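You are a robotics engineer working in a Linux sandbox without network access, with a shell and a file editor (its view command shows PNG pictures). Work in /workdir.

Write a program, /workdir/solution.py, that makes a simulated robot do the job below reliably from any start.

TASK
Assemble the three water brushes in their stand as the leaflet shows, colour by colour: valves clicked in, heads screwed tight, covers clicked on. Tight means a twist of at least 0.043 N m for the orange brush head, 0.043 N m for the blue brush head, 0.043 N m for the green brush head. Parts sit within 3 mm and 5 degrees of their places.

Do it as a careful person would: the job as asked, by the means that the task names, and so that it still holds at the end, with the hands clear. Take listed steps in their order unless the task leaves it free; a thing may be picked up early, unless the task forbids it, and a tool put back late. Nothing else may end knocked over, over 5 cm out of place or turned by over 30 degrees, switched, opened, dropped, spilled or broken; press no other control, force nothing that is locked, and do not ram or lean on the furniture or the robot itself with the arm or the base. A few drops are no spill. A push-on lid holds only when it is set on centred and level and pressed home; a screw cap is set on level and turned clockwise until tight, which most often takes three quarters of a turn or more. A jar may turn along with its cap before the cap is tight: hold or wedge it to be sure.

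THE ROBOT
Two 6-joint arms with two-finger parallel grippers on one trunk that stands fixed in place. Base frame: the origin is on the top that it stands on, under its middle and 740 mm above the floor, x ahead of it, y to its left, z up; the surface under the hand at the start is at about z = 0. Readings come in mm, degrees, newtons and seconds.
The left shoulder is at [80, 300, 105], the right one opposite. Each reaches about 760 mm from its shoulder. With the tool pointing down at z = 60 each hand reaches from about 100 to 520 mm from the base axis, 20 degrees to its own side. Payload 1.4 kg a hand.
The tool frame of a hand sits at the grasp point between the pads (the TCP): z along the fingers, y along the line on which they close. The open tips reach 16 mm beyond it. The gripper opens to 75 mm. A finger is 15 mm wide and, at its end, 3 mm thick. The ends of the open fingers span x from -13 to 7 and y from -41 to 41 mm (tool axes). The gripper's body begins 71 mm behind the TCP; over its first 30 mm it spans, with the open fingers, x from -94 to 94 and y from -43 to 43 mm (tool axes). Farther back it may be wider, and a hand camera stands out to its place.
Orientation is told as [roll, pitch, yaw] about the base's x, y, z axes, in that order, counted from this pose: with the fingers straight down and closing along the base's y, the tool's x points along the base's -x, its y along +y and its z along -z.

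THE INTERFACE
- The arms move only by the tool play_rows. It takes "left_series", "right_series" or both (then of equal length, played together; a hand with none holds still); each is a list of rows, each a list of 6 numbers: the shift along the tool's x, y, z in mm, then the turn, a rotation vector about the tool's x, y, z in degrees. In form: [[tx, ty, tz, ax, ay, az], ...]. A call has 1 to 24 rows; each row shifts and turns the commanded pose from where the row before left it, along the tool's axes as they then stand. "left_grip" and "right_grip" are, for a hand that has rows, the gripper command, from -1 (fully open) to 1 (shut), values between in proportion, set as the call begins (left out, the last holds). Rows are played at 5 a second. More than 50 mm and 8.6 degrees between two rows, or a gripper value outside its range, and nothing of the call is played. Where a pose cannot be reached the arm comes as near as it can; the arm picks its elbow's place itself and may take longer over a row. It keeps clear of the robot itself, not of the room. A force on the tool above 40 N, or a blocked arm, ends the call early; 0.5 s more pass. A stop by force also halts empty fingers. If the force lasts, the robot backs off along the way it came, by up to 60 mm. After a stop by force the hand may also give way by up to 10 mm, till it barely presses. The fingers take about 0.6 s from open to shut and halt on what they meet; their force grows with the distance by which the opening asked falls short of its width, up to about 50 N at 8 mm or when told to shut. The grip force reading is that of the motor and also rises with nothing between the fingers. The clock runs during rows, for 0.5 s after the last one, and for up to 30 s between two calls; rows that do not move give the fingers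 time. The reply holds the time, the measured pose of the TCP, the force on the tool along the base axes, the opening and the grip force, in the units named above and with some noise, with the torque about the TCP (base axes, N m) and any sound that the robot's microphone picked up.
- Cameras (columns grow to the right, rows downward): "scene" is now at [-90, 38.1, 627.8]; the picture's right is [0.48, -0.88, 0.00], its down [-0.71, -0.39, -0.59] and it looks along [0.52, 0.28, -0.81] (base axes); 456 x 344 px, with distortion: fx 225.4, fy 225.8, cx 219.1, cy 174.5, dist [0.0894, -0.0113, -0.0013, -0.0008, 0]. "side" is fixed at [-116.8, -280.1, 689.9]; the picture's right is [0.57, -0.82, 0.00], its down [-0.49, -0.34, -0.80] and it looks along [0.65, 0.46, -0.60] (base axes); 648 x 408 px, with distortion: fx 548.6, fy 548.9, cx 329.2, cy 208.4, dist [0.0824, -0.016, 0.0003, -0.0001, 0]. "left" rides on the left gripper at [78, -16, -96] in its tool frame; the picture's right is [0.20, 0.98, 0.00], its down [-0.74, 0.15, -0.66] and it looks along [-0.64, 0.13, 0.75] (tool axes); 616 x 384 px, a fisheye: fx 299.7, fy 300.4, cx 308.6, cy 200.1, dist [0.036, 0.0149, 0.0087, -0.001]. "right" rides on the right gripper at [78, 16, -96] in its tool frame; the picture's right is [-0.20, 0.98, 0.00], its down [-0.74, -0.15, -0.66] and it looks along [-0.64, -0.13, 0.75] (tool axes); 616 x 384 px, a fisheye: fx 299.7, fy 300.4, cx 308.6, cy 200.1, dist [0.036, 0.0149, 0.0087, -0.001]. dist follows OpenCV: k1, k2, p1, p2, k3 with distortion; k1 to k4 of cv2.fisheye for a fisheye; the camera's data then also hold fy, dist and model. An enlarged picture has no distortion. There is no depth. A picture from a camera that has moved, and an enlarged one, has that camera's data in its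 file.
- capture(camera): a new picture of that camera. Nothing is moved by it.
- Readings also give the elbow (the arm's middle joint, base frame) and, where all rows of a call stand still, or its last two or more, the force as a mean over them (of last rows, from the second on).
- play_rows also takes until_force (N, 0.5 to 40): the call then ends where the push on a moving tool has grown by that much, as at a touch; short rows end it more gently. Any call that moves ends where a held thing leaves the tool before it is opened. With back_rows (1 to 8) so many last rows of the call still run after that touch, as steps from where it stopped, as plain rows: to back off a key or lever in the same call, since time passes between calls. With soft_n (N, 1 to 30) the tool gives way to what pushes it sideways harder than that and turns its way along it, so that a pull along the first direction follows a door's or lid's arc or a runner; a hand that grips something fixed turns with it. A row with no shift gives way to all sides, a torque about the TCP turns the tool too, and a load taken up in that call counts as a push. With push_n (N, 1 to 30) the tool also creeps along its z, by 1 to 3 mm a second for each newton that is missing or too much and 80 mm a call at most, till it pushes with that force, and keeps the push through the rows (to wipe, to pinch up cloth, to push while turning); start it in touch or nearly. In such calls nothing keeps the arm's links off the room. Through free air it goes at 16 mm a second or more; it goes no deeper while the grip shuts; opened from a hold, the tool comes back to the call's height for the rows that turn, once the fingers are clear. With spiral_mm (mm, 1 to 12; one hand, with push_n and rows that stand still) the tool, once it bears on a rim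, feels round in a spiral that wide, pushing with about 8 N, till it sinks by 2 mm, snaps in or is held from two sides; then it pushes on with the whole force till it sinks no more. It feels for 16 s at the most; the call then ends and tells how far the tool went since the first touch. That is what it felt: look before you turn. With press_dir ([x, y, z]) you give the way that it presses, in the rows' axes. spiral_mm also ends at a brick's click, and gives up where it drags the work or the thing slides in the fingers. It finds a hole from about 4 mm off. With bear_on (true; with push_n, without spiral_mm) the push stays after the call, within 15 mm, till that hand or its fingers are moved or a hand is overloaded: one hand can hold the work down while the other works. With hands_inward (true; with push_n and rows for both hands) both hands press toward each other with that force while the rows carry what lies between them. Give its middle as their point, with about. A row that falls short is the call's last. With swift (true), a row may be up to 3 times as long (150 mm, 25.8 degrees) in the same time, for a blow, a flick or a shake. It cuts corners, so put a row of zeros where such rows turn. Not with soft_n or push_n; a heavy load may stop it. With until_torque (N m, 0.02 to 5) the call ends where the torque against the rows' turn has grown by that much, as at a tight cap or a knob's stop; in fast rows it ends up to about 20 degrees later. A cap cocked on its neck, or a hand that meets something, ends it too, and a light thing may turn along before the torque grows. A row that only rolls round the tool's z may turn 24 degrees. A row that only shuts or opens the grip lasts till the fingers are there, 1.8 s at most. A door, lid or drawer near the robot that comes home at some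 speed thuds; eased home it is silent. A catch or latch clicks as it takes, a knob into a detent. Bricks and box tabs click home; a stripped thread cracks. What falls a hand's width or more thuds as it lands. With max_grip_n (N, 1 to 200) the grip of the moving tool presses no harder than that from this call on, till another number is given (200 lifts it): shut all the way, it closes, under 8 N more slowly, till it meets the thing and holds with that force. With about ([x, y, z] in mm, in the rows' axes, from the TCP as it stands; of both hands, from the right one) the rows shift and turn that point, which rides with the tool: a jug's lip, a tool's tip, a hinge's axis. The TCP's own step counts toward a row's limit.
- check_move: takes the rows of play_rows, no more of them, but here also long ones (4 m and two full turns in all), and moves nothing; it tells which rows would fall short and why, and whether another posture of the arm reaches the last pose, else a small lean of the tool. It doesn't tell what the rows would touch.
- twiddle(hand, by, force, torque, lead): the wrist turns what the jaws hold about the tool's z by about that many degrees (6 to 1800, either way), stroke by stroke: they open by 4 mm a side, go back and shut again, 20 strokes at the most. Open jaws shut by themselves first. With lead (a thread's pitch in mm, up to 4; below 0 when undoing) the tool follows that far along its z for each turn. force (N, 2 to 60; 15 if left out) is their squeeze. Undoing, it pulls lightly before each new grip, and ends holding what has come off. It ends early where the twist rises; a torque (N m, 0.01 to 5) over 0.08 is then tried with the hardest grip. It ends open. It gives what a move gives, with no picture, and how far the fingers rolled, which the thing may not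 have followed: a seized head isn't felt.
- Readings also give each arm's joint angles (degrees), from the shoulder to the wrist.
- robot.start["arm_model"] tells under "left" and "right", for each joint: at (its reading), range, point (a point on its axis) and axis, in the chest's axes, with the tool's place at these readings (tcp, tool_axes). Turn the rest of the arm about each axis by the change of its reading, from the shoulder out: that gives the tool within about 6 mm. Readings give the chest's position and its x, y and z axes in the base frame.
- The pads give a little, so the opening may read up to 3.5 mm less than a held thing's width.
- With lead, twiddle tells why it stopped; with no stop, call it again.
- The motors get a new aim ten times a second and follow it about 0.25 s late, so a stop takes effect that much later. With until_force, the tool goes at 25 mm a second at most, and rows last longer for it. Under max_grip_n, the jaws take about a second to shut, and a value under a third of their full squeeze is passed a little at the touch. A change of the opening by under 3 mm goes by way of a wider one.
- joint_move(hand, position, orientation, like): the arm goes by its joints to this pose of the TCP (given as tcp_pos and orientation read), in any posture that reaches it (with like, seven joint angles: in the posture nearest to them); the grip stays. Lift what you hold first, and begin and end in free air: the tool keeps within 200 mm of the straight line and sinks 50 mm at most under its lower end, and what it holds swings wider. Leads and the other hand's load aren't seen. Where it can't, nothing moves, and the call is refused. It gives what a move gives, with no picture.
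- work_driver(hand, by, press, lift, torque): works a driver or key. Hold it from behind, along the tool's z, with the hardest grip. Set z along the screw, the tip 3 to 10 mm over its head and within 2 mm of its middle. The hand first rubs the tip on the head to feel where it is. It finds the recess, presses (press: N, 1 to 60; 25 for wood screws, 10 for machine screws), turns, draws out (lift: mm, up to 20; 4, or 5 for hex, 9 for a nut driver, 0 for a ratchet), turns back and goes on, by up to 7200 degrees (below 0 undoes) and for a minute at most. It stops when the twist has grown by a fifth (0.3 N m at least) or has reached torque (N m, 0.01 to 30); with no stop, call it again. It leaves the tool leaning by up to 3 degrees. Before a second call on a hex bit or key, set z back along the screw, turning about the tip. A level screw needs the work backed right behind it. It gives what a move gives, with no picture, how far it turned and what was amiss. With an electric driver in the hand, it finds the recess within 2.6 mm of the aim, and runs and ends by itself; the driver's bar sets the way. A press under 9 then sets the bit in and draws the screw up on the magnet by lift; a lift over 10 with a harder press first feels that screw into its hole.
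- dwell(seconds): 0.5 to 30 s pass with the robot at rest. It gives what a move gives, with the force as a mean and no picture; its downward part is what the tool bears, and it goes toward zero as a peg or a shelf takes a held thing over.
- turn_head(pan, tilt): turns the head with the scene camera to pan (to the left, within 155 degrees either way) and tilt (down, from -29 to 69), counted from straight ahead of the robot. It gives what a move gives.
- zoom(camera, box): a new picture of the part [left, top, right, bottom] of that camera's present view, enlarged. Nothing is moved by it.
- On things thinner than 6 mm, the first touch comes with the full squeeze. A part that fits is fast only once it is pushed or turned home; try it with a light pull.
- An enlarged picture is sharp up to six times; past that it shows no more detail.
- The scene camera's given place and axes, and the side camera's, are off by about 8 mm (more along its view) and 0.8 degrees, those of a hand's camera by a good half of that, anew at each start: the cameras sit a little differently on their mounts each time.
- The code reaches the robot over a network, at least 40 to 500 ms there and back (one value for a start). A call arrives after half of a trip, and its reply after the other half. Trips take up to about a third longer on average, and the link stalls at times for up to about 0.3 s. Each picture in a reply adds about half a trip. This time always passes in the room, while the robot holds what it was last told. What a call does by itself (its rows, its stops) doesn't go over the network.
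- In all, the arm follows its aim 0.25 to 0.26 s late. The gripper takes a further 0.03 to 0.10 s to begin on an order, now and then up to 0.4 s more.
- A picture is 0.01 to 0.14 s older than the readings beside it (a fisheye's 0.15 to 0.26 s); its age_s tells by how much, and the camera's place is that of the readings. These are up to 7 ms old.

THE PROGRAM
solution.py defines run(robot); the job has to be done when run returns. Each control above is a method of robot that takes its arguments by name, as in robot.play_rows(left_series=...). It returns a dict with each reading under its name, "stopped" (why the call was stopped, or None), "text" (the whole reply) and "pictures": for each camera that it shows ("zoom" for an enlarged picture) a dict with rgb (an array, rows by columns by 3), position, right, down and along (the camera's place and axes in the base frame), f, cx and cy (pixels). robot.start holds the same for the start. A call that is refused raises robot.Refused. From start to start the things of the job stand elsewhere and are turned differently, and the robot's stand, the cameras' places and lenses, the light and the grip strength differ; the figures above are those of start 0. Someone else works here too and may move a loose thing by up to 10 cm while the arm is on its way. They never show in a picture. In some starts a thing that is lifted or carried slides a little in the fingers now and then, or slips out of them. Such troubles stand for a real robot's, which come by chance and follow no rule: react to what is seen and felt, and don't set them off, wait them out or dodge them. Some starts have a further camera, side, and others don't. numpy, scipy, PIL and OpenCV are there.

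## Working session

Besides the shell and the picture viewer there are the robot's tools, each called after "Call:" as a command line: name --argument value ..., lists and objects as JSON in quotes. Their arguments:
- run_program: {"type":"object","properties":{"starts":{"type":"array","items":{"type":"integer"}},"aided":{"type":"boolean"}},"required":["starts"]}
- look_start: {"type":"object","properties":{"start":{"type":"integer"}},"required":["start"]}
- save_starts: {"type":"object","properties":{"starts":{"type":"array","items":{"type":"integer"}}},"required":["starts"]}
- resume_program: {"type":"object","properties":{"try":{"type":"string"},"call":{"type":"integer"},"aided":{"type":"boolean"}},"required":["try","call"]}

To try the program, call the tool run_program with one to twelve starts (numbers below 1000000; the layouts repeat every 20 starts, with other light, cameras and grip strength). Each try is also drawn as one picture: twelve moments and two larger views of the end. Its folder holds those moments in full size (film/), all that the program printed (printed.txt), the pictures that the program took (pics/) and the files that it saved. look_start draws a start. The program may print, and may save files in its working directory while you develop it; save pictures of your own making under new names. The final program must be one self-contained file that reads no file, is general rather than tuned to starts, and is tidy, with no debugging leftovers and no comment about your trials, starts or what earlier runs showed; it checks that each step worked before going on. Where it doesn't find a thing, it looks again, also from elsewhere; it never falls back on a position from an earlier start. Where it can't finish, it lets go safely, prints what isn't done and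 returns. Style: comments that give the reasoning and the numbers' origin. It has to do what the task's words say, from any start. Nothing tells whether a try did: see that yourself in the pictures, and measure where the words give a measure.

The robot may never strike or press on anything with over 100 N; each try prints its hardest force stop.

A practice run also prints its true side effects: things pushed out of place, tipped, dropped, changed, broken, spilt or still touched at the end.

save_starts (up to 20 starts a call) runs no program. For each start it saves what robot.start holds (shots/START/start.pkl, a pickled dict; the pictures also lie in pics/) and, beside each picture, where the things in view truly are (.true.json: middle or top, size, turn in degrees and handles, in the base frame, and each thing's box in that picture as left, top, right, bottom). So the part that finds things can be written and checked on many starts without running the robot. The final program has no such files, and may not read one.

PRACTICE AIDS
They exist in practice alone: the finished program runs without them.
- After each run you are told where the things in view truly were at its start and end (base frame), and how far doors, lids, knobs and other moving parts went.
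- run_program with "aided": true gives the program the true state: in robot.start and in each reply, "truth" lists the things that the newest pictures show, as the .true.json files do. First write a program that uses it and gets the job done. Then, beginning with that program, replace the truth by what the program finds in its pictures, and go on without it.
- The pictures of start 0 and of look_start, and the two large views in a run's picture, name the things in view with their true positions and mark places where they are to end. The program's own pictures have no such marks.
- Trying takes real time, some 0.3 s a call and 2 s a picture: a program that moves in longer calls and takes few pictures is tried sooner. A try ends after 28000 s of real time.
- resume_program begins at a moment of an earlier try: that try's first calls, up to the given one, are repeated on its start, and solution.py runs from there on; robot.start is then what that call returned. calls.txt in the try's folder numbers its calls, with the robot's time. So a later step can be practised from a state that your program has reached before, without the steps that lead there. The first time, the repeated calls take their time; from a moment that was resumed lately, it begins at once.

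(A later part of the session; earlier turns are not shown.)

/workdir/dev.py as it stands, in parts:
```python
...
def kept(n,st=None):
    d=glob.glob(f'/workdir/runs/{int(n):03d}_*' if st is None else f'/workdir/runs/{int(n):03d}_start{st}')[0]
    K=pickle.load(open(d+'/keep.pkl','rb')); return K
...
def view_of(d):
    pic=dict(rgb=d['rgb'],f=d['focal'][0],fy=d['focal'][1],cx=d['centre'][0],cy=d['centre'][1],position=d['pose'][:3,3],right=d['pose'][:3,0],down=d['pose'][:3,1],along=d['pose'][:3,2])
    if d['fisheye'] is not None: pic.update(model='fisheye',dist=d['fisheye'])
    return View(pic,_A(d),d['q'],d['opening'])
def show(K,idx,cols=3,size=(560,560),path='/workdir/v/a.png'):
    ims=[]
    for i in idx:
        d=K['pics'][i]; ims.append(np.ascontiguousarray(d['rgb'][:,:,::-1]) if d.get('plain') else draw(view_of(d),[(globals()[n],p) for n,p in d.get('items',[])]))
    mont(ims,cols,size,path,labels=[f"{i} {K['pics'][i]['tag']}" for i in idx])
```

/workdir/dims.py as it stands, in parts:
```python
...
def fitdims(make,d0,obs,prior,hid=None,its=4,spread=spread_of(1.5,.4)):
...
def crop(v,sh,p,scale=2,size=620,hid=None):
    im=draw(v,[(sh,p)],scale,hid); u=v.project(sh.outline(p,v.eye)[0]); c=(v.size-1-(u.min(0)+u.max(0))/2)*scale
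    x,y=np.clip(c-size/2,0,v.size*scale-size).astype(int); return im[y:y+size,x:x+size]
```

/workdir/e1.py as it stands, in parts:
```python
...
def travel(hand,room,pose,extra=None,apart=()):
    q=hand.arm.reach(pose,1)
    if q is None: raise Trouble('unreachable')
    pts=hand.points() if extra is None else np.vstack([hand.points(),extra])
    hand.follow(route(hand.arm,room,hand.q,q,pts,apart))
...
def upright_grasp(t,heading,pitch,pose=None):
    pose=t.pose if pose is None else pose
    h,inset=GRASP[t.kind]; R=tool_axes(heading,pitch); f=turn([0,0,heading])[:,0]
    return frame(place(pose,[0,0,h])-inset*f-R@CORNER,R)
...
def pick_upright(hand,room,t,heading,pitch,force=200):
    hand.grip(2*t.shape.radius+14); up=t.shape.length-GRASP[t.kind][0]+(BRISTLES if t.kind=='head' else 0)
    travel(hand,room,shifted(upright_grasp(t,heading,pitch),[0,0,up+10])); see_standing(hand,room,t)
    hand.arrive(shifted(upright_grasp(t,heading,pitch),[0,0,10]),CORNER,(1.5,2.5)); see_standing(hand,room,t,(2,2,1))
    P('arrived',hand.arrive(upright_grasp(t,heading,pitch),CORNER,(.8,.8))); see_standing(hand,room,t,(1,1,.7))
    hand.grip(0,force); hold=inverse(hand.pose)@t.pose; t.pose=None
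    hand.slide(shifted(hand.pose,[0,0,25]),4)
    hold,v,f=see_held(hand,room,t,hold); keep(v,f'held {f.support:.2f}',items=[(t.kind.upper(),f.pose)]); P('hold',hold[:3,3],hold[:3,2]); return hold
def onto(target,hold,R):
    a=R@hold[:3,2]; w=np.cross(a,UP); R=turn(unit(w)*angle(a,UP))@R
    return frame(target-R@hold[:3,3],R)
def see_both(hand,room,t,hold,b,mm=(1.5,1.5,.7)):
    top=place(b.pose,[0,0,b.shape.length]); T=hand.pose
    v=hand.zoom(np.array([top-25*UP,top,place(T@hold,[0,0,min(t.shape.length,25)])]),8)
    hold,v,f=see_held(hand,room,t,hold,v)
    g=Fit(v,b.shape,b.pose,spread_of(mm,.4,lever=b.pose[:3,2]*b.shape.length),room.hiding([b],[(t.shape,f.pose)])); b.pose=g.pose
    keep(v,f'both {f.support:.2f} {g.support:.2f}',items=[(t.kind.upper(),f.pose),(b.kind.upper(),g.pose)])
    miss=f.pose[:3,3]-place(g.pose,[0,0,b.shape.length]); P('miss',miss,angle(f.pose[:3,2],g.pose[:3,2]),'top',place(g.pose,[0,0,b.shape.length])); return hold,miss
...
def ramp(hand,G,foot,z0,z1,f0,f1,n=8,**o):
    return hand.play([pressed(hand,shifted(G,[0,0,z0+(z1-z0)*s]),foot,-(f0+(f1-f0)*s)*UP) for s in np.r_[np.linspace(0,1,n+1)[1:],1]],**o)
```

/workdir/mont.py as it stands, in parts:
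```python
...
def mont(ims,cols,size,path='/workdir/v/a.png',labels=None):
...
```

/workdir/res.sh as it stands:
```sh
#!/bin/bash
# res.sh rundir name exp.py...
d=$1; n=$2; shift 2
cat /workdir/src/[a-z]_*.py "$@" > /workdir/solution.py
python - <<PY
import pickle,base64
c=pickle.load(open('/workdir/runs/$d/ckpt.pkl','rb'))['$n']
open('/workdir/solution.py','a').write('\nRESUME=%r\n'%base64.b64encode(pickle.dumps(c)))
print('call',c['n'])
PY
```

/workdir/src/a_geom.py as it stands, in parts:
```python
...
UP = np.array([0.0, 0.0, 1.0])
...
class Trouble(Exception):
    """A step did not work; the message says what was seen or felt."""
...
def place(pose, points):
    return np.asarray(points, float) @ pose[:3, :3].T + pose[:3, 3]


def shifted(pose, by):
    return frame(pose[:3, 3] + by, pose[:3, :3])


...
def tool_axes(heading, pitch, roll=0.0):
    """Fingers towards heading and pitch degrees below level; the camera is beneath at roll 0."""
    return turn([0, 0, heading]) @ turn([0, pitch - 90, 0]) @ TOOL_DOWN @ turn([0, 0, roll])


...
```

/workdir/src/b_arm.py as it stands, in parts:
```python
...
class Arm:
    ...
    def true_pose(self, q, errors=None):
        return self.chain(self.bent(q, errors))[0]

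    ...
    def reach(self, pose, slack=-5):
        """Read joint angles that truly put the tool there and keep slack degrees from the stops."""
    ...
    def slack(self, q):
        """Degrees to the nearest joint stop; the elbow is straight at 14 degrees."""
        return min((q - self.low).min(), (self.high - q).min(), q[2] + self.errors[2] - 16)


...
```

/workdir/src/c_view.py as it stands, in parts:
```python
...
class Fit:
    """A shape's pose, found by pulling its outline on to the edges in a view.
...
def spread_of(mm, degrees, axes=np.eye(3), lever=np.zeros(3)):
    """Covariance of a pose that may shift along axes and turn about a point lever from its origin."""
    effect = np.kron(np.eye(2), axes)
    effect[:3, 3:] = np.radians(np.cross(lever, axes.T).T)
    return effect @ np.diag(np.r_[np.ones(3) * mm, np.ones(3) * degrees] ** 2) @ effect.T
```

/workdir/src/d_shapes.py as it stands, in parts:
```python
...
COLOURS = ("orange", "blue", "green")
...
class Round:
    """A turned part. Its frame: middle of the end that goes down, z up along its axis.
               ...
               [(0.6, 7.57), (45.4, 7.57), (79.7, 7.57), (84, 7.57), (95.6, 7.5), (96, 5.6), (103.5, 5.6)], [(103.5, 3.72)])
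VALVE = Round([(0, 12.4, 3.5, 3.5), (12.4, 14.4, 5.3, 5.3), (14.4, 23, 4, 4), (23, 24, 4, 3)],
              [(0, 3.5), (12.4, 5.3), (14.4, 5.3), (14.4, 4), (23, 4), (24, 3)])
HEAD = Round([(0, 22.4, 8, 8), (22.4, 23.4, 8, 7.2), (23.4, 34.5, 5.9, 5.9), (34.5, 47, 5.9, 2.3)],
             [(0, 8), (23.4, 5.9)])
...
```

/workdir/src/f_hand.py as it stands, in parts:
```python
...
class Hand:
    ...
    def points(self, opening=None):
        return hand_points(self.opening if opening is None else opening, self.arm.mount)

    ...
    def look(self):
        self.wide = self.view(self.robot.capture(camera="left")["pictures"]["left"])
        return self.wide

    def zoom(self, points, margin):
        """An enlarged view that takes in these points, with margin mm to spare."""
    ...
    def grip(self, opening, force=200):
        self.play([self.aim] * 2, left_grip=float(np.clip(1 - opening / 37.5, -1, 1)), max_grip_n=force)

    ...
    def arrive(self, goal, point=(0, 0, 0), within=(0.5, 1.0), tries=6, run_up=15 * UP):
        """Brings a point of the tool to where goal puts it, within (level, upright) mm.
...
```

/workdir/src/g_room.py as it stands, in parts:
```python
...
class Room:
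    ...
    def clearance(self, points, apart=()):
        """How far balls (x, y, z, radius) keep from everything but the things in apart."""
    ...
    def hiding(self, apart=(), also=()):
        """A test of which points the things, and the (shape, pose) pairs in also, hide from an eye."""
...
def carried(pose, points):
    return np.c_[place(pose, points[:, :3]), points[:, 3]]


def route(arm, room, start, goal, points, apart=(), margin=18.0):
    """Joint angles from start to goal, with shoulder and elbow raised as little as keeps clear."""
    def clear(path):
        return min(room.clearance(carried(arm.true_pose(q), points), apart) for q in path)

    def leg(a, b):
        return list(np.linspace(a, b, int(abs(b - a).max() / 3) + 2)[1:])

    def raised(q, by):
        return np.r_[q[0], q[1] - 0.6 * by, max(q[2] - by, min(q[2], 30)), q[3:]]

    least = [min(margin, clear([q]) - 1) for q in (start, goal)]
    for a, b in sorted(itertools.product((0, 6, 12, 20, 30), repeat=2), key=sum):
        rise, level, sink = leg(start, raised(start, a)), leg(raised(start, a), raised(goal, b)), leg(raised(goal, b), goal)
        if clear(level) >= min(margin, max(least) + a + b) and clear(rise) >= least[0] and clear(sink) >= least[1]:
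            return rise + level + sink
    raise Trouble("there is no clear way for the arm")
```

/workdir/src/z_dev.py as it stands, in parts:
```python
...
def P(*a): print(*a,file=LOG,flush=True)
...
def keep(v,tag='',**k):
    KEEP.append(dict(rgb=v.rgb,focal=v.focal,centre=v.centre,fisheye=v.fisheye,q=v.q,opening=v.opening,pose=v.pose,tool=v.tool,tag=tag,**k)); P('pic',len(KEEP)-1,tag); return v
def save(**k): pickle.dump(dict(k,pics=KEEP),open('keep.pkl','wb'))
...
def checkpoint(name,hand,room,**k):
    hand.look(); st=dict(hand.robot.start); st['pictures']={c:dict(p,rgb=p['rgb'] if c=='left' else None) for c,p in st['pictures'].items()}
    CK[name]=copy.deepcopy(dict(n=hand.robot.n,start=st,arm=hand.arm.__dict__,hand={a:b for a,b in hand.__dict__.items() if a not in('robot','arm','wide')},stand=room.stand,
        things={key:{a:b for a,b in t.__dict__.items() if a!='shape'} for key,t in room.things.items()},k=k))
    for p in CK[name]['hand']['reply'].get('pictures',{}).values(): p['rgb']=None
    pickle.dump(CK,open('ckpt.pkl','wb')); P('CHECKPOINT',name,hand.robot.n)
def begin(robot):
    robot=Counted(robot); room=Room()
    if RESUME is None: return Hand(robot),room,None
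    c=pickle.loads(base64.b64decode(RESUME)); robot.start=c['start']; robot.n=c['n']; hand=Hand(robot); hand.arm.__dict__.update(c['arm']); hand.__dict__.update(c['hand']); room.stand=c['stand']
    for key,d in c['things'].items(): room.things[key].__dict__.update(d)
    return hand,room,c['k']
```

View /workdir/v/a.png

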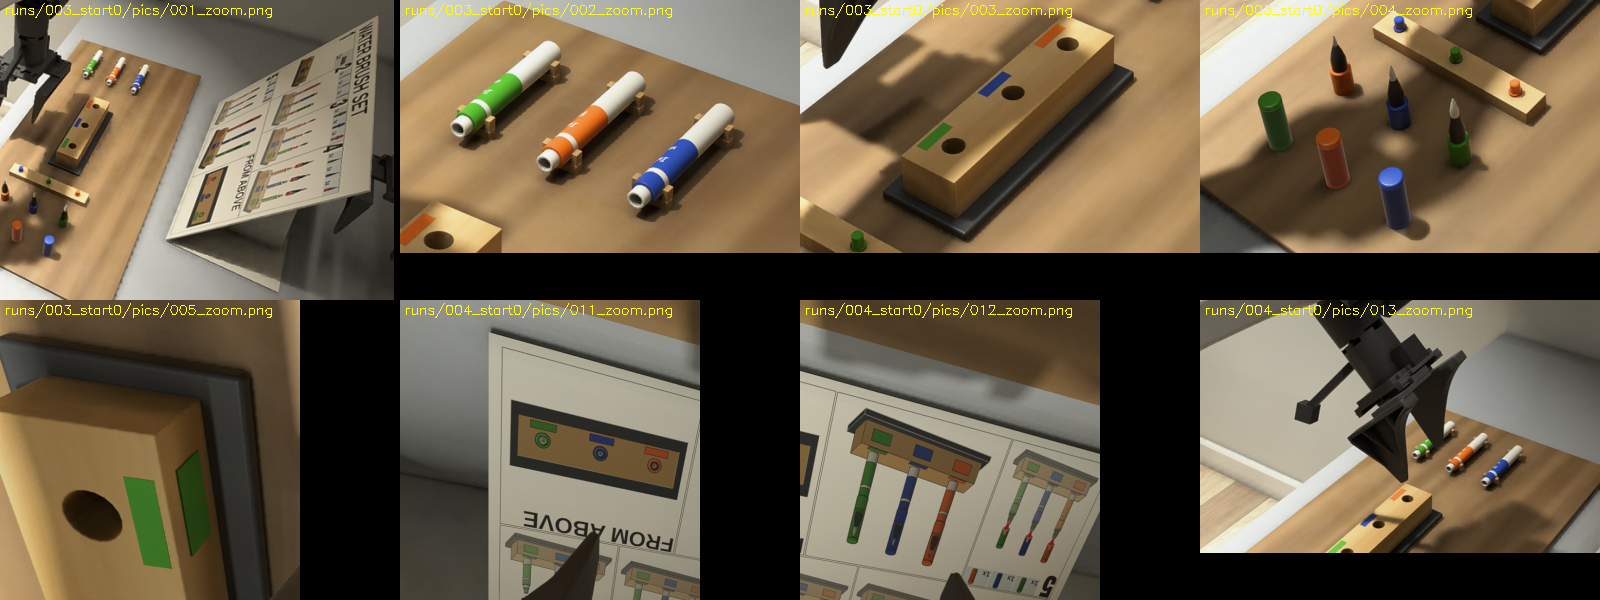

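```bash
cd /workdir; cat > t9.py <<'E'
from dims import *
e=.0137
K=kept(27); O=[(view_of(K['pics'][i]),K['pics'][i]['items'][0][1]) for i in (15,17,18,19)]
sh,ps=fitdims(lambda r,rt,t,f0,f1,rf,rs,top,c:Round([(0,t,rt,r),(t,f0,r,r),(f0,f1,rf,rf),(f1,top,rs,rs),(top,top+1,rs,rs-c)],[(0,rt),(f0,rf),(f1,rf),(f1,rs),(top,rs),(top+1,rs-c)]),dict(r=3.2+e,rt=2.2,t=2+e,f0=12+e,f1=14+2*e,rf=5.3,rs=4+e,top=23+e,c=.9),O,dict(top=.01,f0=.05),spread=spread_of(1.5,.6))
mont([crop(v,sh,p,1,616) for (v,_),p in zip(O,ps)][-8:],4,(400,400))
E
python t9.py; cat > x8.py <<'E'
def run(robot):
    hand,room,K=begin(robot); arm=hand.arm
    try:
        b=room.things['blue','barrel']; t=room.things['blue','head']
        hold=pick_upright(hand,room,t,0,60)
        R=tool_axes(45,60); top=lambda: place(b.pose,[0,0,104])
        extra=np.c_[place(hold,[[0,0,z] for z in np.linspace(6,40,5)]),np.full(5,8)]
        travel(hand,room,onto(top()+34*UP,hold,R),extra); keep(hand.look(),'wide')
        for h in (18,16,16):
            hold,miss=see_both(hand,room,t,hold,b); hand.arrive(onto(top()+h*UP,hold,R),hold[:3,3],(.5,1.5),2)
        hold,miss=see_both(hand,room,t,hold,b); checkpoint('head_over',hand,room,hold=hold)
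        foot=hold[:3,3]; G=onto(top(),hold,R); rel=lambda: place(hand.pose,foot)-top(); z,f=16,0
        for z1,f1 in ((8,0),(2,.5),(-3,1),(-5,3),(-6,6)):
            ramp(hand,G,foot,z,z1,f,f1); z,f=z1,f1; P('REL',f,rel()); see_both(hand,room,t,hold,b)
        P(hand.robot.capture(camera='side').get('truth'))
    finally: save()
E
./res.sh 028_start0 valve e1.py x8.py
```

```text
[0.96, 0.97, 0.98, 0.96]
{'r': 3.39, 'rt': 2.43, 't': 1.99, 'f0': 12.14, 'f1': 14.3, 'rf': 5.33, 'rs': 4.07, 'top': 23.01, 'c': 1.04}
call 135
```

Call:
resume_program --try "028_start0" --call 135 --aided true

```text
start 0: the program ran to its end; ended at 396 s after 34 calls; force stops 0; side effects: brushes head blue is still touched; picture: runs/030_start0/film.png
truly, at the start (base frame, mm): orange brush barrel middle [721.0, 189.0, 22.0], turned 90.0 degrees; blue brush barrel middle [721.0, 129.0, 22.0], turned 90.0 degrees; green brush barrel middle [721.0, 249.0, 22.0], turned 90.0 degrees; orange brush valve middle [335.0, 130.0, 22.0], turned 180.0 degrees; orange brush head middle [270.0, 250.0, 39.0], turned 180.0 degrees; orange bristle cover middle [205.0, 190.0, 33.0], turned 180.0 degrees; blue brush valve middle [335.0, 250.0, 22.0], turned 180.0 degrees; blue brush head middle [270.0, 190.0, 40.0], turned 180.0 degrees; blue bristle cover middle [205.0, 130.0, 33.0], turned 180.0 degrees; green brush valve middle [335.0, 190.0, 22.0], turned 180.0 degrees; green brush head middle [270.0, 130.0, 42.0], turned 180.0 degrees; green bristle cover middle [205.0, 250.0, 33.0], turned 180.0 degrees; water brush stand middle [485.0, 180.0, 29.0], turned 180.0 degrees; brush project board middle [485.0, 160.0, 12.0], turned 180.0 degrees; water brush leaflet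 middle [538.0, -149.0, 133.0], turned 178.0 degrees
truly, at the end (base frame, mm): orange brush barrel middle [721.0, 189.0, 22.0], turned 90.0 degrees; blue brush barrel middle [486.0, 181.0, 69.0], turned -83.0 degrees; green brush barrel middle [721.0, 249.0, 22.0], turned 90.0 degrees; orange brush valve middle [335.0, 130.0, 22.0], turned -180.0 degrees; orange brush head middle [270.0, 250.0, 39.0], turned -180.0 degrees; orange bristle cover middle [205.0, 190.0, 33.0], turned 180.0 degrees; blue brush valve middle [489.0, 182.0, 120.0], turned 163.0 degrees; blue brush head middle [490.0, 185.0, 148.0], turned -135.0 degrees; blue bristle cover middle [205.0, 130.0, 33.0], turned 180.0 degrees; green brush valve middle [335.0, 190.0, 22.0], turned -180.0 degrees; green brush head middle [270.0, 130.0, 42.0], turned 180.0 degrees; green bristle cover middle [205.0, 250.0, 33.0], turned 180.0 degrees; water brush stand middle [485.0, 180.0, 29.0], turned 180.0 degrees; brush project board middle [485.0, 160.0, 12.0], turned 180.0 degrees; water brush leaflet middle [538.0, -149.0, 133.0], turned 178.0 degrees
```

```bash
cd /workdir; ls runs | tail -1; grep -vE "^pic" runs/030_start0/log.txt | cut -c1-200 | tail -55; tail -1 runs/030_start0/log.txt | cut -c1-1500
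```

```text
030_start0
   . 0.0  [393.33 296.14 108.44] lead  F [-0.4, 0.1, 0.7] [0.0, 0.02, -0.03] g 74.9 0.0 
   . 330.5  [479.64 182.57 164.91] lead [0.2 0.4 0.9] F [0.0, 0.0, 0.7] [-0.01, 0.04, 0.02] g 29.6 0.1 
   . 335.6  [259.06 190.78  97.47] lead [ 0.6  0.4 -0.8] F [-0.3, 0.6, 0.4] [0.02, 0.02, 0.0] g 29.6 0.1 
standing 0.7705882352941177 [-1.19  0.37  2.52  0.07  0.37 -0.  ] [0.19 0.04 0.23 0.06 0.2  0.5 ]
   . 340.8  [258.5 190.4  43.3] lead [ 1.3  0.5 -0.8] F [0.6, -0.4, 0.3] [0.0, 0.01, 0.01] g 29.6 0.0 
standing 0.8473499828087189 [-2.1   0.12  0.6   0.31  0.16 -0.  ] [0.23 0.04 0.14 0.08 0.3  0.5 ]
   . 344.9  [256.88 191.32  31.88] lead [ 0.8  0.7 -0.7] F [-0.8, -0.1, 0.9] [0.0, 0.04, 0.03] g 29.6 0.0 
arrived True
standing 0.7483994788103401 [ 0.14  0.58 -0.24 -0.49  0.14  0.01] [0.33 0.03 0.15 0.1  0.47 0.5 ]
   . 347.0  [256.87 191.42  31.88] lead [ 0.8  0.6 -0.7] F [0.4, 0.5, 0.1] [0.01, 0.05, 0.03] g 15.6 50.0 
   . 349.3  [256.34 191.96  53.94] lead [1.2 0.1 2.2] F [-0.4, -1.0, -1.2] [0.02, -0.03, -0.02] g 15.6 50.0 
held 0.8694535144603067 [-0.34 -0.97 -1.36 -0.12 -1.77  0.6 ] [0.26 0.06 0.19 0.1  0.45 0.98]
hold [ 5.89 -0.08 22.35] [-0.49 -0.01 -0.87]
   . 355.3  [426.63 162.83 167.26] lead [1.8 2.8 0.2] F [3.9, -1.3, 2.0] [-0.01, 0.07, -0.08] g 15.6 49.6 
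   . 358.0  [477.01 173.86 174.35] lead [ 1.5  3.3 -0.3] F [-1.3, 0.6, -1.8] [-0.03, -0.01, -0.03] g 15.6 49.7 
held 0.8083888492567483 [-0.54 -0.05  0.22 -0.39 -4.07  0.23] [0.41 0.51 0.49 0.72 0.49 0.99]
miss [-2.12 -5.98 33.51] 3.4572820506935757 top [484.03 183.35 117.55]
   . 362.3  [479.82 179.97 154.42] lead [1.3 1.1 3.2] F [1.1, -0.7, 1.0] [0.02, 0.01, -0.02] g 15.6 49.8 
   . 366.5  [480.14 180.64 157.55] lead [1.5 0.8 3.6] F [2.1, -1.5, 1.1] [0.02, -0.01, -0.01] g 15.6 49.9 
held 0.8850981812396598 [ 0.11  0.03 -0.54 -0.37 -2.    0.16] [0.32 0.42 0.45 0.56 0.39 0.98]
miss [ 0.22  0.07 16.52] 1.3258395730037533 top [483.41 182.48 117.99]
   . 370.9  [480.91 180.19 156.9 ] lead [0.9 1.1 2.7] F [0.8, -1.2, -0.4] [-0.01, 0.02, -0.01] g 15.6 50.7 
   . 374.8  [480.01 180.19 155.78] lead [1.4 1.3 3.5] F [1.4, -1.6, 0.1] [0.01, -0.01, 0.0] g 15.6 50.2 
held 0.8982985560343482 [ 0.24 -0.12 -0.49  0.02 -0.34  0.04] [0.29 0.37 0.43 0.52 0.35 0.99]
miss [-0.73 -1.01 15.11] 0.7423713316582841 top [483.32 182.23 118.06]
   . 379.3  [480.61 180.68 155.99] lead [1.3 1.1 3.4] F [1.3, -0.5, -0.4] [0.02, 0.01, -0.02] g 15.6 49.9 
held 0.8838048748810488 [ 0.24 -0.08 -0.32  0.07  0.6  -0.  ] [0.28 0.36 0.42 0.54 0.36 0.99]
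miss [-0.29 -0.99 15.31] 1.334998624105096 top [483.58 182.39 118.28]
CHECKPOINT head_over 158
   . 382.7  [480.71 180.03 147.97] lead [1.5 2.  3.5] F [1.7, -1.3, 0.8] [-0.03, 0.0, -0.01] g 15.6 50.2 
REL 0 [-0.3  -0.97  7.85]
held 0.896770151439549 [-0.    0.02  0.09  0.03  0.12 -0.02] [0.28 0.35 0.41 0.49 0.33 0.99]
miss [-0.3  -1.4   7.39] 1.1106048955311745 top [483.67 181.96 118.2 ]
   . 385.8  [480.34 180.35 144.28] lead [ 1.3  1.7 -0.6] F [0.5, -0.5, 0.3] [-0.02, 0.01, -0.03] g 15.6 50.1 
REL 0.5 [-0.59 -0.31  4.25]
held 0.8259251477424573 [ 0.03  0.04 -0.12 -0.05 -0.33  0.01] [0.35 0.41 0.49 0.58 0.35 0.99]
miss [-0.88 -1.35  3.97] 0.8944018158934478 top [484.   182.43 117.9 ]
   . 388.8  [480.59 180.07 140.21] lead [ 0.3  2.  -3.2] F [0.7, -0.1, 2.1] [0.01, 0.02, -0.01] g 15.6 50.3 
REL 1 [-0.55 -1.06  0.5 ]
held 0.7352941176470589 [-0.25  0.02  0.27  0.1  -0.33 -0.05] [0.28 0.33 0.39 0.49 0.32 0.99]
miss [-1.15 -1.62 -0.8 ] 2.0894762418400514 top [485.08 182.49 118.49]
   . 391.9  [480.48 180.37 139.39] lead [ -2.3   1.8 -11.1] F [-0.2, 0.0, 4.3] [0.03, 0.04, 0.01] g 15.6 49.9 
REL 3 [-1.69 -0.81 -0.9 ]
held 0.7391304347826086 [-0.2   0.04  0.15  0.01 -0.67 -0.02] [0.34 0.4  0.47 0.56 0.34 0.99]
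miss [-1.16 -1.63 -0.86] 2.469331248968413 top [484.85 182.66 117.85]
   . 395.0  [481.17 180.67 138.7 ] lead [ -7.4   1.7 -21.2] F [0.6, -0.8, 7.8] [0.01, -0.02, 0.0] g 15.6 50.2 
REL 6 [-0.79 -0.66 -0.96]
held 0.6811594202898551 [ 0.11 -0.   -0.49 -0.14 -0.94  0.06] [0.36 0.41 0.49 0.59 0.34 0.99]
miss [-1.45 -2.   -0.53] 2.851202881513169 top [484.97 183.02 117.14]
[{'name': 'orange brush barrel', 'centre': [721.0, 189.0, 22.0], 'size': [15.0, 15.0, 104.0], 'yaw': 90.0, 'tilt': 90, 'foot_top_z': [14.0, 31.0]}, {'name': 'blue brush barrel', 'centre': [486.0, 181.
[{'name': 'orange brush barrel', 'centre': [721.0, 189.0, 22.0], 'size': [15.0, 15.0, 104.0], 'yaw': 90.0, 'tilt': 90, 'foot_top_z': [14.0, 31.0]}, {'name': 'blue brush barrel', 'centre': [486.0, 181.0, 69.0], 'size': [15.0, 15.0, 104.0], 'yaw': -83.0, 'tilt': 3, 'foot_top_z': [16.0, 121.0]}, {'name': 'green brush barrel', 'centre': [721.0, 249.0, 22.0], 'size': [15.0, 15.0, 104.0], 'yaw': 90.0, 'tilt': 90, 'foot_top_z': [14.0, 31.0]}, {'name': 'orange brush valve', 'centre': [335.0, 130.0, 22.0], 'size': [11.0, 11.0, 24.0], 'yaw': -180.0, 'tilt': 0, 'foot_top_z': [10.0, 34.0]}, {'name': 'orange brush head', 'centre': [270.0, 250.0, 39.0], 'size': [16.0, 16.0, 59.0], 'yaw': -180.0, 'tilt': 0, 'foot_top_z': [9.0, 68.0]}, {'name': 'orange bristle cover', 'centre': [205.0, 190.0, 33.0], 'size': [17.0, 17.0, 48.0], 'yaw': 180.0, 'tilt': 0, 'foot_top_z': [9.0, 57.0]}, {'name': 'blue brush valve', 'centre': [489.0, 182.0, 120.0], 'size': [11.0, 11.0, 24.0], 'yaw': 163.0, 'tilt': 3, 'foot_top_z': [108.0, 133.0]}, {'name': 'blue brush head', 'centre': [490.0, 185.0, 148.0], 'size': [16.0, 16.0, 62.0], 'yaw': -135.0, 'tilt': 7, 'foot_top_z': [116.0, 180.0]}, {'name': 'blue bristle cover', 'centre': [205.0, 130.0, 33.0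], 'size': [17.0, 17.0, 48.0], 'yaw': 180.0, 'tilt': 0, 'foot_top_z': [9.0, 57.0]}, {'name': 'green brush valve', 'centre': [335.0, 190.0, 22.0], 'size': [11.0, 11.0, 24.0], 'yaw': -180.0, 'tilt': 0, 'foot_top_z': [10.0, 34.0]}, {'name': 'green brush head', 'centre': [270
```

```bash
cd /workdir; python -c "
from dev import *
K=kept(30); n=len(K['pics']); print([(i,p['tag']) for i,p in enumerate(K['pics'])]); show(K,[0,2,3,5,8,10,11,13],4,(450,450))"
```

```text
[(0, 'head 0.77'), (1, 'head 0.85'), (2, 'head 0.75'), (3, 'held 0.87'), (4, 'wide'), (5, 'both 0.81 0.97'), (6, 'both 0.89 0.96'), (7, 'both 0.90 0.96'), (8, 'both 0.88 0.97'), (9, 'both 0.90 0.93'), (10, 'both 0.83 0.94'), (11, 'both 0.74 0.94'), (12, 'both 0.74 0.94'), (13, 'both 0.68 0.94')]
```

View /workdir/v/a.png

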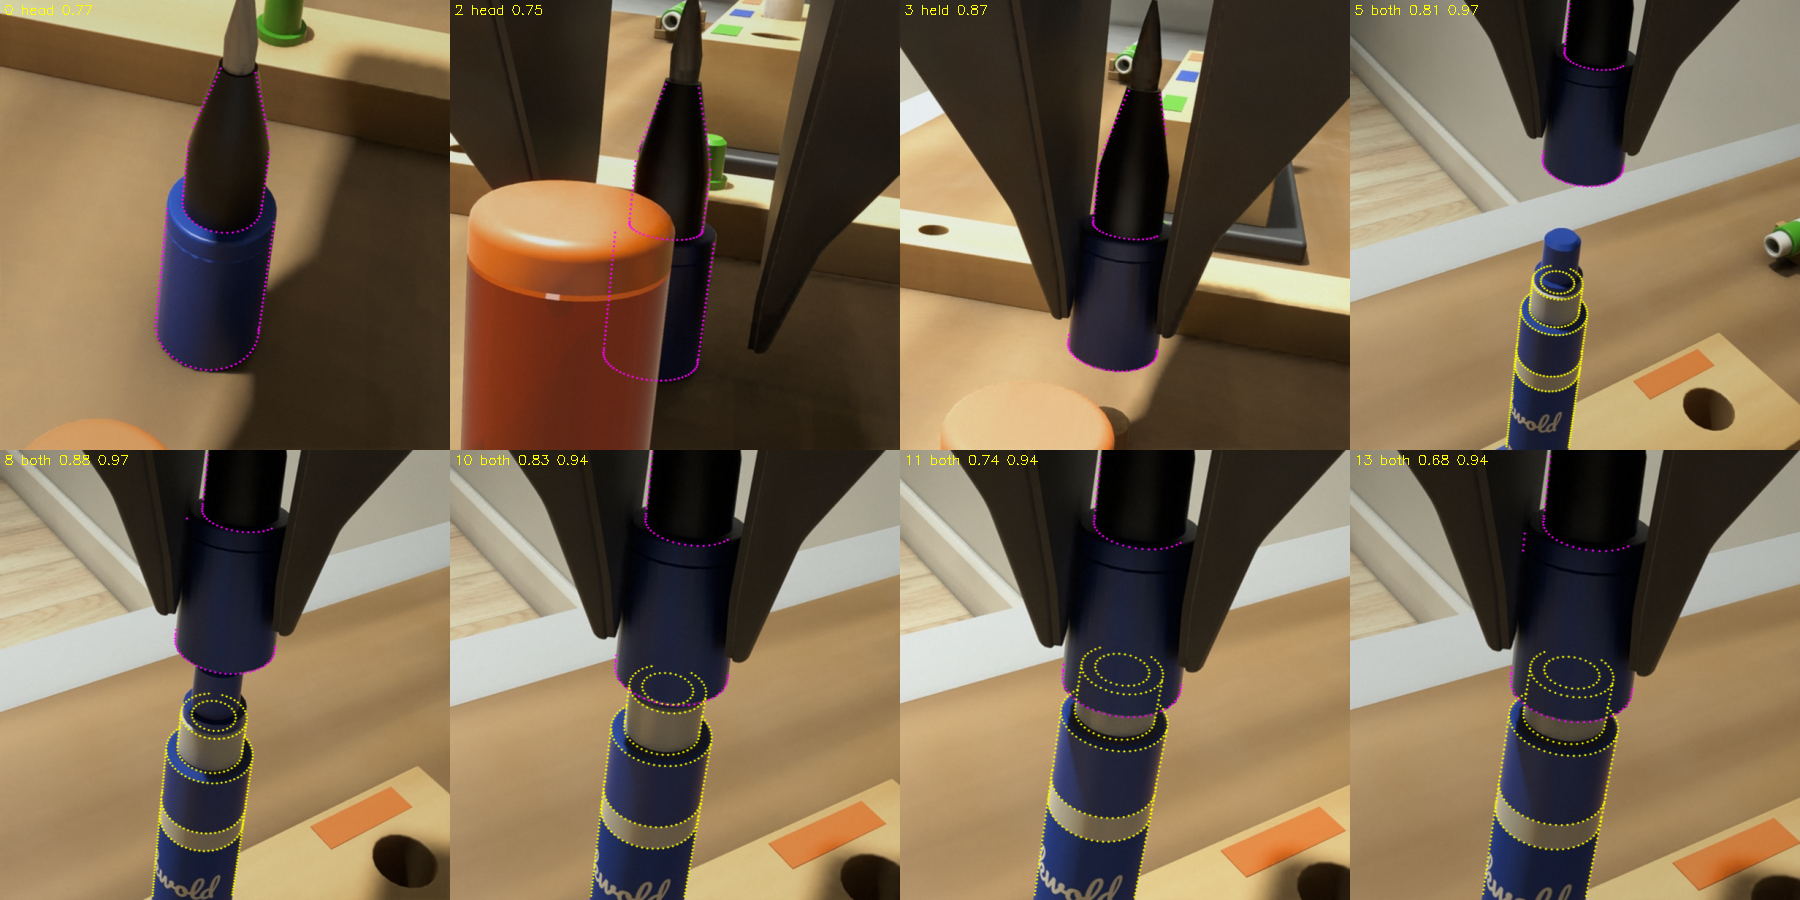

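```bash
cd /workdir; python - <<'E'
import re
s=open('src/d_shapes.py').read()
a=s.index('VALVE = Round'); b=s.index('HEAD = Round')
s=s[:a]+'''VALVE = Round([(0, 2, 2.43, 3.39), (2, 12.1, 3.39, 3.39), (12.1, 14.3, 5.33, 5.33), (14.3, 23, 4.07, 4.07), (23, 24, 4.07, 3.03)],
              [(0, 2.43), (12.1, 5.33), (14.3, 5.33), (14.3, 4.07), (23, 4.07), (24, 3.03)])
'''+s[b:]
open('src/d_shapes.py','w').write(s)
E
cat > x9.py <<'E'
def run(robot):
    hand,room,K=begin(robot); arm=hand.arm
    try:
        hand.grip(50)
        for kind in ('head','cover'):
            for c in COLOURS:
                t=room.things[c,kind]
                for h,p,up in ((-60,55,45),(-25,60,25),(35,62,55),(-90,70,50)):
                    G=shifted(upright_grasp(t,h,p),up*UP); q=arm.reach(G,2)
                    if q is None or room.clearance(carried(G,hand.points()))<9 or np.hypot(*(place(G,[78,-16,-96])[:2]-[80,300]))<120: P('skip',c,kind,h); continue
                    travel(hand,room,G); v=hand.zoom(place(t.pose,[[0,0,0],[0,0,65 if kind=='head' else 48]]),8)
                    f=Fit(v,t.shape,t.pose,spread_of([3,3,1],.3),room.hiding([t])); keep(v,f'{c} {kind} {f.support:.2f}',items=[(kind.upper(),f.pose)],things={k:x.pose for k,x in room.things.items()},key=(c,kind))
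    finally: save()
E
./res.sh 018_start0 cal e1.py x9.py
```

```text
call 25
```

Call:
resume_program --try "018_start0" --call 25

```text
start 0: the program crashed; ended at 71 s after 1 calls; force stops 0; side effects: none; picture: runs/031_start0/film.png
truly, at the start (base frame, mm): orange brush barrel middle [721.0, 189.0, 22.0], turned 90.0 degrees; blue brush barrel middle [721.0, 129.0, 22.0], turned 90.0 degrees; green brush barrel middle [721.0, 249.0, 22.0], turned 90.0 degrees; orange brush valve middle [335.0, 130.0, 22.0], turned 180.0 degrees; orange brush head middle [270.0, 250.0, 39.0], turned 180.0 degrees; orange bristle cover middle [205.0, 190.0, 33.0], turned 180.0 degrees; blue brush valve middle [335.0, 250.0, 22.0], turned 180.0 degrees; blue brush head middle [270.0, 190.0, 40.0], turned 180.0 degrees; blue bristle cover middle [205.0, 130.0, 33.0], turned 180.0 degrees; green brush valve middle [335.0, 190.0, 22.0], turned 180.0 degrees; green brush head middle [270.0, 130.0, 42.0], turned 180.0 degrees; green bristle cover middle [205.0, 250.0, 33.0], turned 180.0 degrees; water brush stand middle [485.0, 180.0, 29.0], turned 180.0 degrees; brush project board middle [485.0, 160.0, 12.0], turned 180.0 degrees; water brush leaflet middle [538.0, -149.0, 133.0], turned 178.0 degrees
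truly, at the end (base frame, mm): orange brush barrel middle [721.0, 189.0, 22.0], turned 90.0 degrees; blue brush barrel middle [721.0, 129.0, 22.0], turned 90.0 degrees; green brush barrel middle [721.0, 249.0, 22.0], turned 90.0 degrees; orange brush valve middle [335.0, 130.0, 22.0], turned 180.0 degrees; orange brush head middle [270.0, 250.0, 39.0], turned 180.0 degrees; orange bristle cover middle [205.0, 190.0, 33.0], turned 180.0 degrees; blue brush valve middle [335.0, 250.0, 22.0], turned 180.0 degrees; blue brush head middle [270.0, 190.0, 40.0], turned 180.0 degrees; blue bristle cover middle [205.0, 130.0, 33.0], turned 180.0 degrees; green brush valve middle [335.0, 190.0, 22.0], turned 180.0 degrees; green brush head middle [270.0, 130.0, 42.0], turned 180.0 degrees; green bristle cover middle [205.0, 250.0, 33.0], turned 180.0 degrees; water brush stand middle [485.0, 180.0, 29.0], turned 180.0 degrees; brush project board middle [485.0, 160.0, 12.0], turned 180.0 degrees; water brush leaflet middle [538.0, -149.0, 133.0], turned 178.0 degrees
Traceback (most recent call last):
  File "solution.py", line 929, in run
    travel(hand,room,G); v=hand.zoom(place(t.pose,[[0,0,0],[0,0,65 if kind=='head' else 48]]),8)
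    ~~~~~~^^^^^^^^^^^^^
  File "solution.py", line 807, in travel
    hand.follow(route(hand.arm,room,hand.q,q,pts,apart))
                ~~~~~^^^^^^^^^^^^^^^^^^^^^^^^^^^^^^^^^^
  File "solution.py", line 737, in route
    raise Trouble("there is no clear way for the arm")
<run_path>.Trouble: there is no clear way for the arm
```

```bash
cd /workdir; grep skip runs/031_start0/log.txt; python -c "
from dev import *
K=kept(31); n=len(K['pics']); print([(i,p['tag']) for i,p in enumerate(K['pics'])]); show(K,range(n),6,(320,320))"
```

```text
[]Traceback (most recent call last):
  File "<string>", line 3, in <module>
    K=kept(31); n=len(K['pics']); print([(i,p['tag']) for i,p in enumerate(K['pics'])]); show(K,range(n),6,(320,320))
                                                                                         ~~~~^^^^^^^^^^^^^^^^^^^^^^^^
  File "/workdir/dev.py", line 33, in show
    mont(ims,cols,size,path,labels=[f"{i} {K['pics'][i]['tag']}" for i in idx])
    ~~~~^^^^^^^^^^^^^^^^^^^^^^^^^^^^^^^^^^^^^^^^^^^^^^^^^^^^^^^^^^^^^^^^^^^^^^^
  File "/workdir/mont.py", line 12, in mont
    cv2.imwrite(path,np.vstack([np.hstack(out[i:i+cols]) for i in range(0,len(out),cols)]))
                     ~~~~~~~~~^^^^^^^^^^^^^^^^^^^^^^^^^^^^^^^^^^^^^^^^^^^^^^^^^^^^^^^^^^^^
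    return _nx.concatenate(arrs, 0, dtype=dtype, casting=casting)
           ~~~~~~~~~~~~~~~^^^^^^^^^^^^^^^^^^^^^^^^^^^^^^^^^^^^^^^
ValueError: need at least one array to concatenate
```

```bash
cd /workdir; python - <<'E'
s=open('src/g_room.py').read()
a=s.index('def route(')
s=s[:a]+'''def rising(arm, q):
    """Joint angles that raise the tool from q in steps of about 8 mm, straight up while that is in reach."""
    path = [q]
    for _ in range(20):
        q = path[-1]
        higher = arm.reach(shifted(arm.true_pose(q), 8 * UP), min(4, arm.slack(q)))
        path.append(np.r_[q[0], q[1] - 0.6, max(q[2] - 0.5, min(q[2], 30)), q[3:]] if higher is None else higher)
    return path


def route(arm, room, start, goal, points, apart=(), margin=18.0):
    """Joint angles from start up, across and down to goal, no higher than keeps margin mm clear."""
    def clear(path):
        return min(room.clearance(carried(arm.true_pose(q), points), apart) for q in path)

    up, down = rising(arm, start), rising(arm, goal)
    least = min(margin, clear([start]) - 1), min(margin, clear([goal]) - 1)
    for a, b in sorted(itertools.product((0, 2, 5, 9, 14, 20), repeat=2), key=sum):
        across = list(np.linspace(up[a], down[b], int(abs(down[b] - up[a]).max() / 3) + 2)[1:])
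        # A short step may stay as near to things as its ends are.
        wanted = min(margin, min(least) + abs(down[b] - up[a]).max() / 2)
        if clear(across) >= wanted and clear(up[:a + 1]) >= least[0] - 2 and clear(down[:b + 1]) >= least[1] - 2:
            return up[3:a:3] + up[a:a + 1] + across + down[:b][::3][::-1]
    raise Trouble("there is no clear way for the arm")


'''
open('src/g_room.py','w').write(s)
E
./res.sh 018_start0 cal e1.py x9.py
```

```text
call 25
```

Call:
resume_program --try "018_start0" --call 25

```text
start 0: the program ran to its end; ended at 222 s after 48 calls; force stops 0; side effects: none; picture: runs/032_start0/film.png
truly, at the start (base frame, mm): orange brush barrel middle [721.0, 189.0, 22.0], turned 90.0 degrees; blue brush barrel middle [721.0, 129.0, 22.0], turned 90.0 degrees; green brush barrel middle [721.0, 249.0, 22.0], turned 90.0 degrees; orange brush valve middle [335.0, 130.0, 22.0], turned 180.0 degrees; orange brush head middle [270.0, 250.0, 39.0], turned 180.0 degrees; orange bristle cover middle [205.0, 190.0, 33.0], turned 180.0 degrees; blue brush valve middle [335.0, 250.0, 22.0], turned 180.0 degrees; blue brush head middle [270.0, 190.0, 40.0], turned 180.0 degrees; blue bristle cover middle [205.0, 130.0, 33.0], turned 180.0 degrees; green brush valve middle [335.0, 190.0, 22.0], turned 180.0 degrees; green brush head middle [270.0, 130.0, 42.0], turned 180.0 degrees; green bristle cover middle [205.0, 250.0, 33.0], turned 180.0 degrees; water brush stand middle [485.0, 180.0, 29.0], turned 180.0 degrees; brush project board middle [485.0, 160.0, 12.0], turned 180.0 degrees; water brush leaflet middle [538.0, -149.0, 133.0], turned 178.0 degrees
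truly, at the end (base frame, mm): orange brush barrel middle [721.0, 189.0, 22.0], turned 90.0 degrees; blue brush barrel middle [721.0, 129.0, 22.0], turned 90.0 degrees; green brush barrel middle [721.0, 249.0, 22.0], turned 90.0 degrees; orange brush valve middle [335.0, 130.0, 22.0], turned 180.0 degrees; orange brush head middle [270.0, 250.0, 39.0], turned 180.0 degrees; orange bristle cover middle [205.0, 190.0, 33.0], turned 180.0 degrees; blue brush valve middle [335.0, 250.0, 22.0], turned 180.0 degrees; blue brush head middle [270.0, 190.0, 40.0], turned 180.0 degrees; blue bristle cover middle [205.0, 130.0, 33.0], turned 180.0 degrees; green brush valve middle [335.0, 190.0, 22.0], turned 180.0 degrees; green brush head middle [270.0, 130.0, 42.0], turned 180.0 degrees; green bristle cover middle [205.0, 250.0, 33.0], turned 180.0 degrees; water brush leaflet middle [538.0, -149.0, 133.0], turned 178.0 degrees; water brush stand middle [485.0, 180.0, 29.0], turned 180.0 degrees; brush project board middle [485.0, 160.0, 12.0], turned 180.0 degrees
```

```bash
cd /workdir; grep skip runs/032_start0/log.txt; python -c "
from dev import *
K=kept(32); n=len(K['pics']); print([(i,p['tag']) for i,p in enumerate(K['pics'])]); show(K,range(n),6,(320,320))"
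```

```text
skip orange head -25
skip blue head -60
skip blue head -25
skip green head -25
skip orange cover -60
skip orange cover -25
skip orange cover -90
skip blue cover -60
skip green cover -60
skip green cover -25
[(0, 'orange head 0.91'), (1, 'orange head 0.87'), (2, 'orange head 0.92'), (3, 'blue head 0.88'), (4, 'blue head 0.79'), (5, 'green head 0.81'), (6, 'green head 0.84'), (7, 'green head 0.77'), (8, 'orange cover 0.86'), (9, 'blue cover 0.87'), (10, 'blue cover 0.89'), (11, 'blue cover 0.89'), (12, 'green cover 0.89'), (13, 'green cover 0.88')]
```

```bash
cd /workdir; python -c "
from dev import *
K=kept(32)
ims=[np.ascontiguousarray(K['pics'][i]['rgb'][::-1,::-1,::-1]) for i in (0,1,3,6,8,10)]
mont([cv2.convertScaleAbs(x,alpha=1.4) for x in ims],3,(600,600))"
```

```text
(no output)
```

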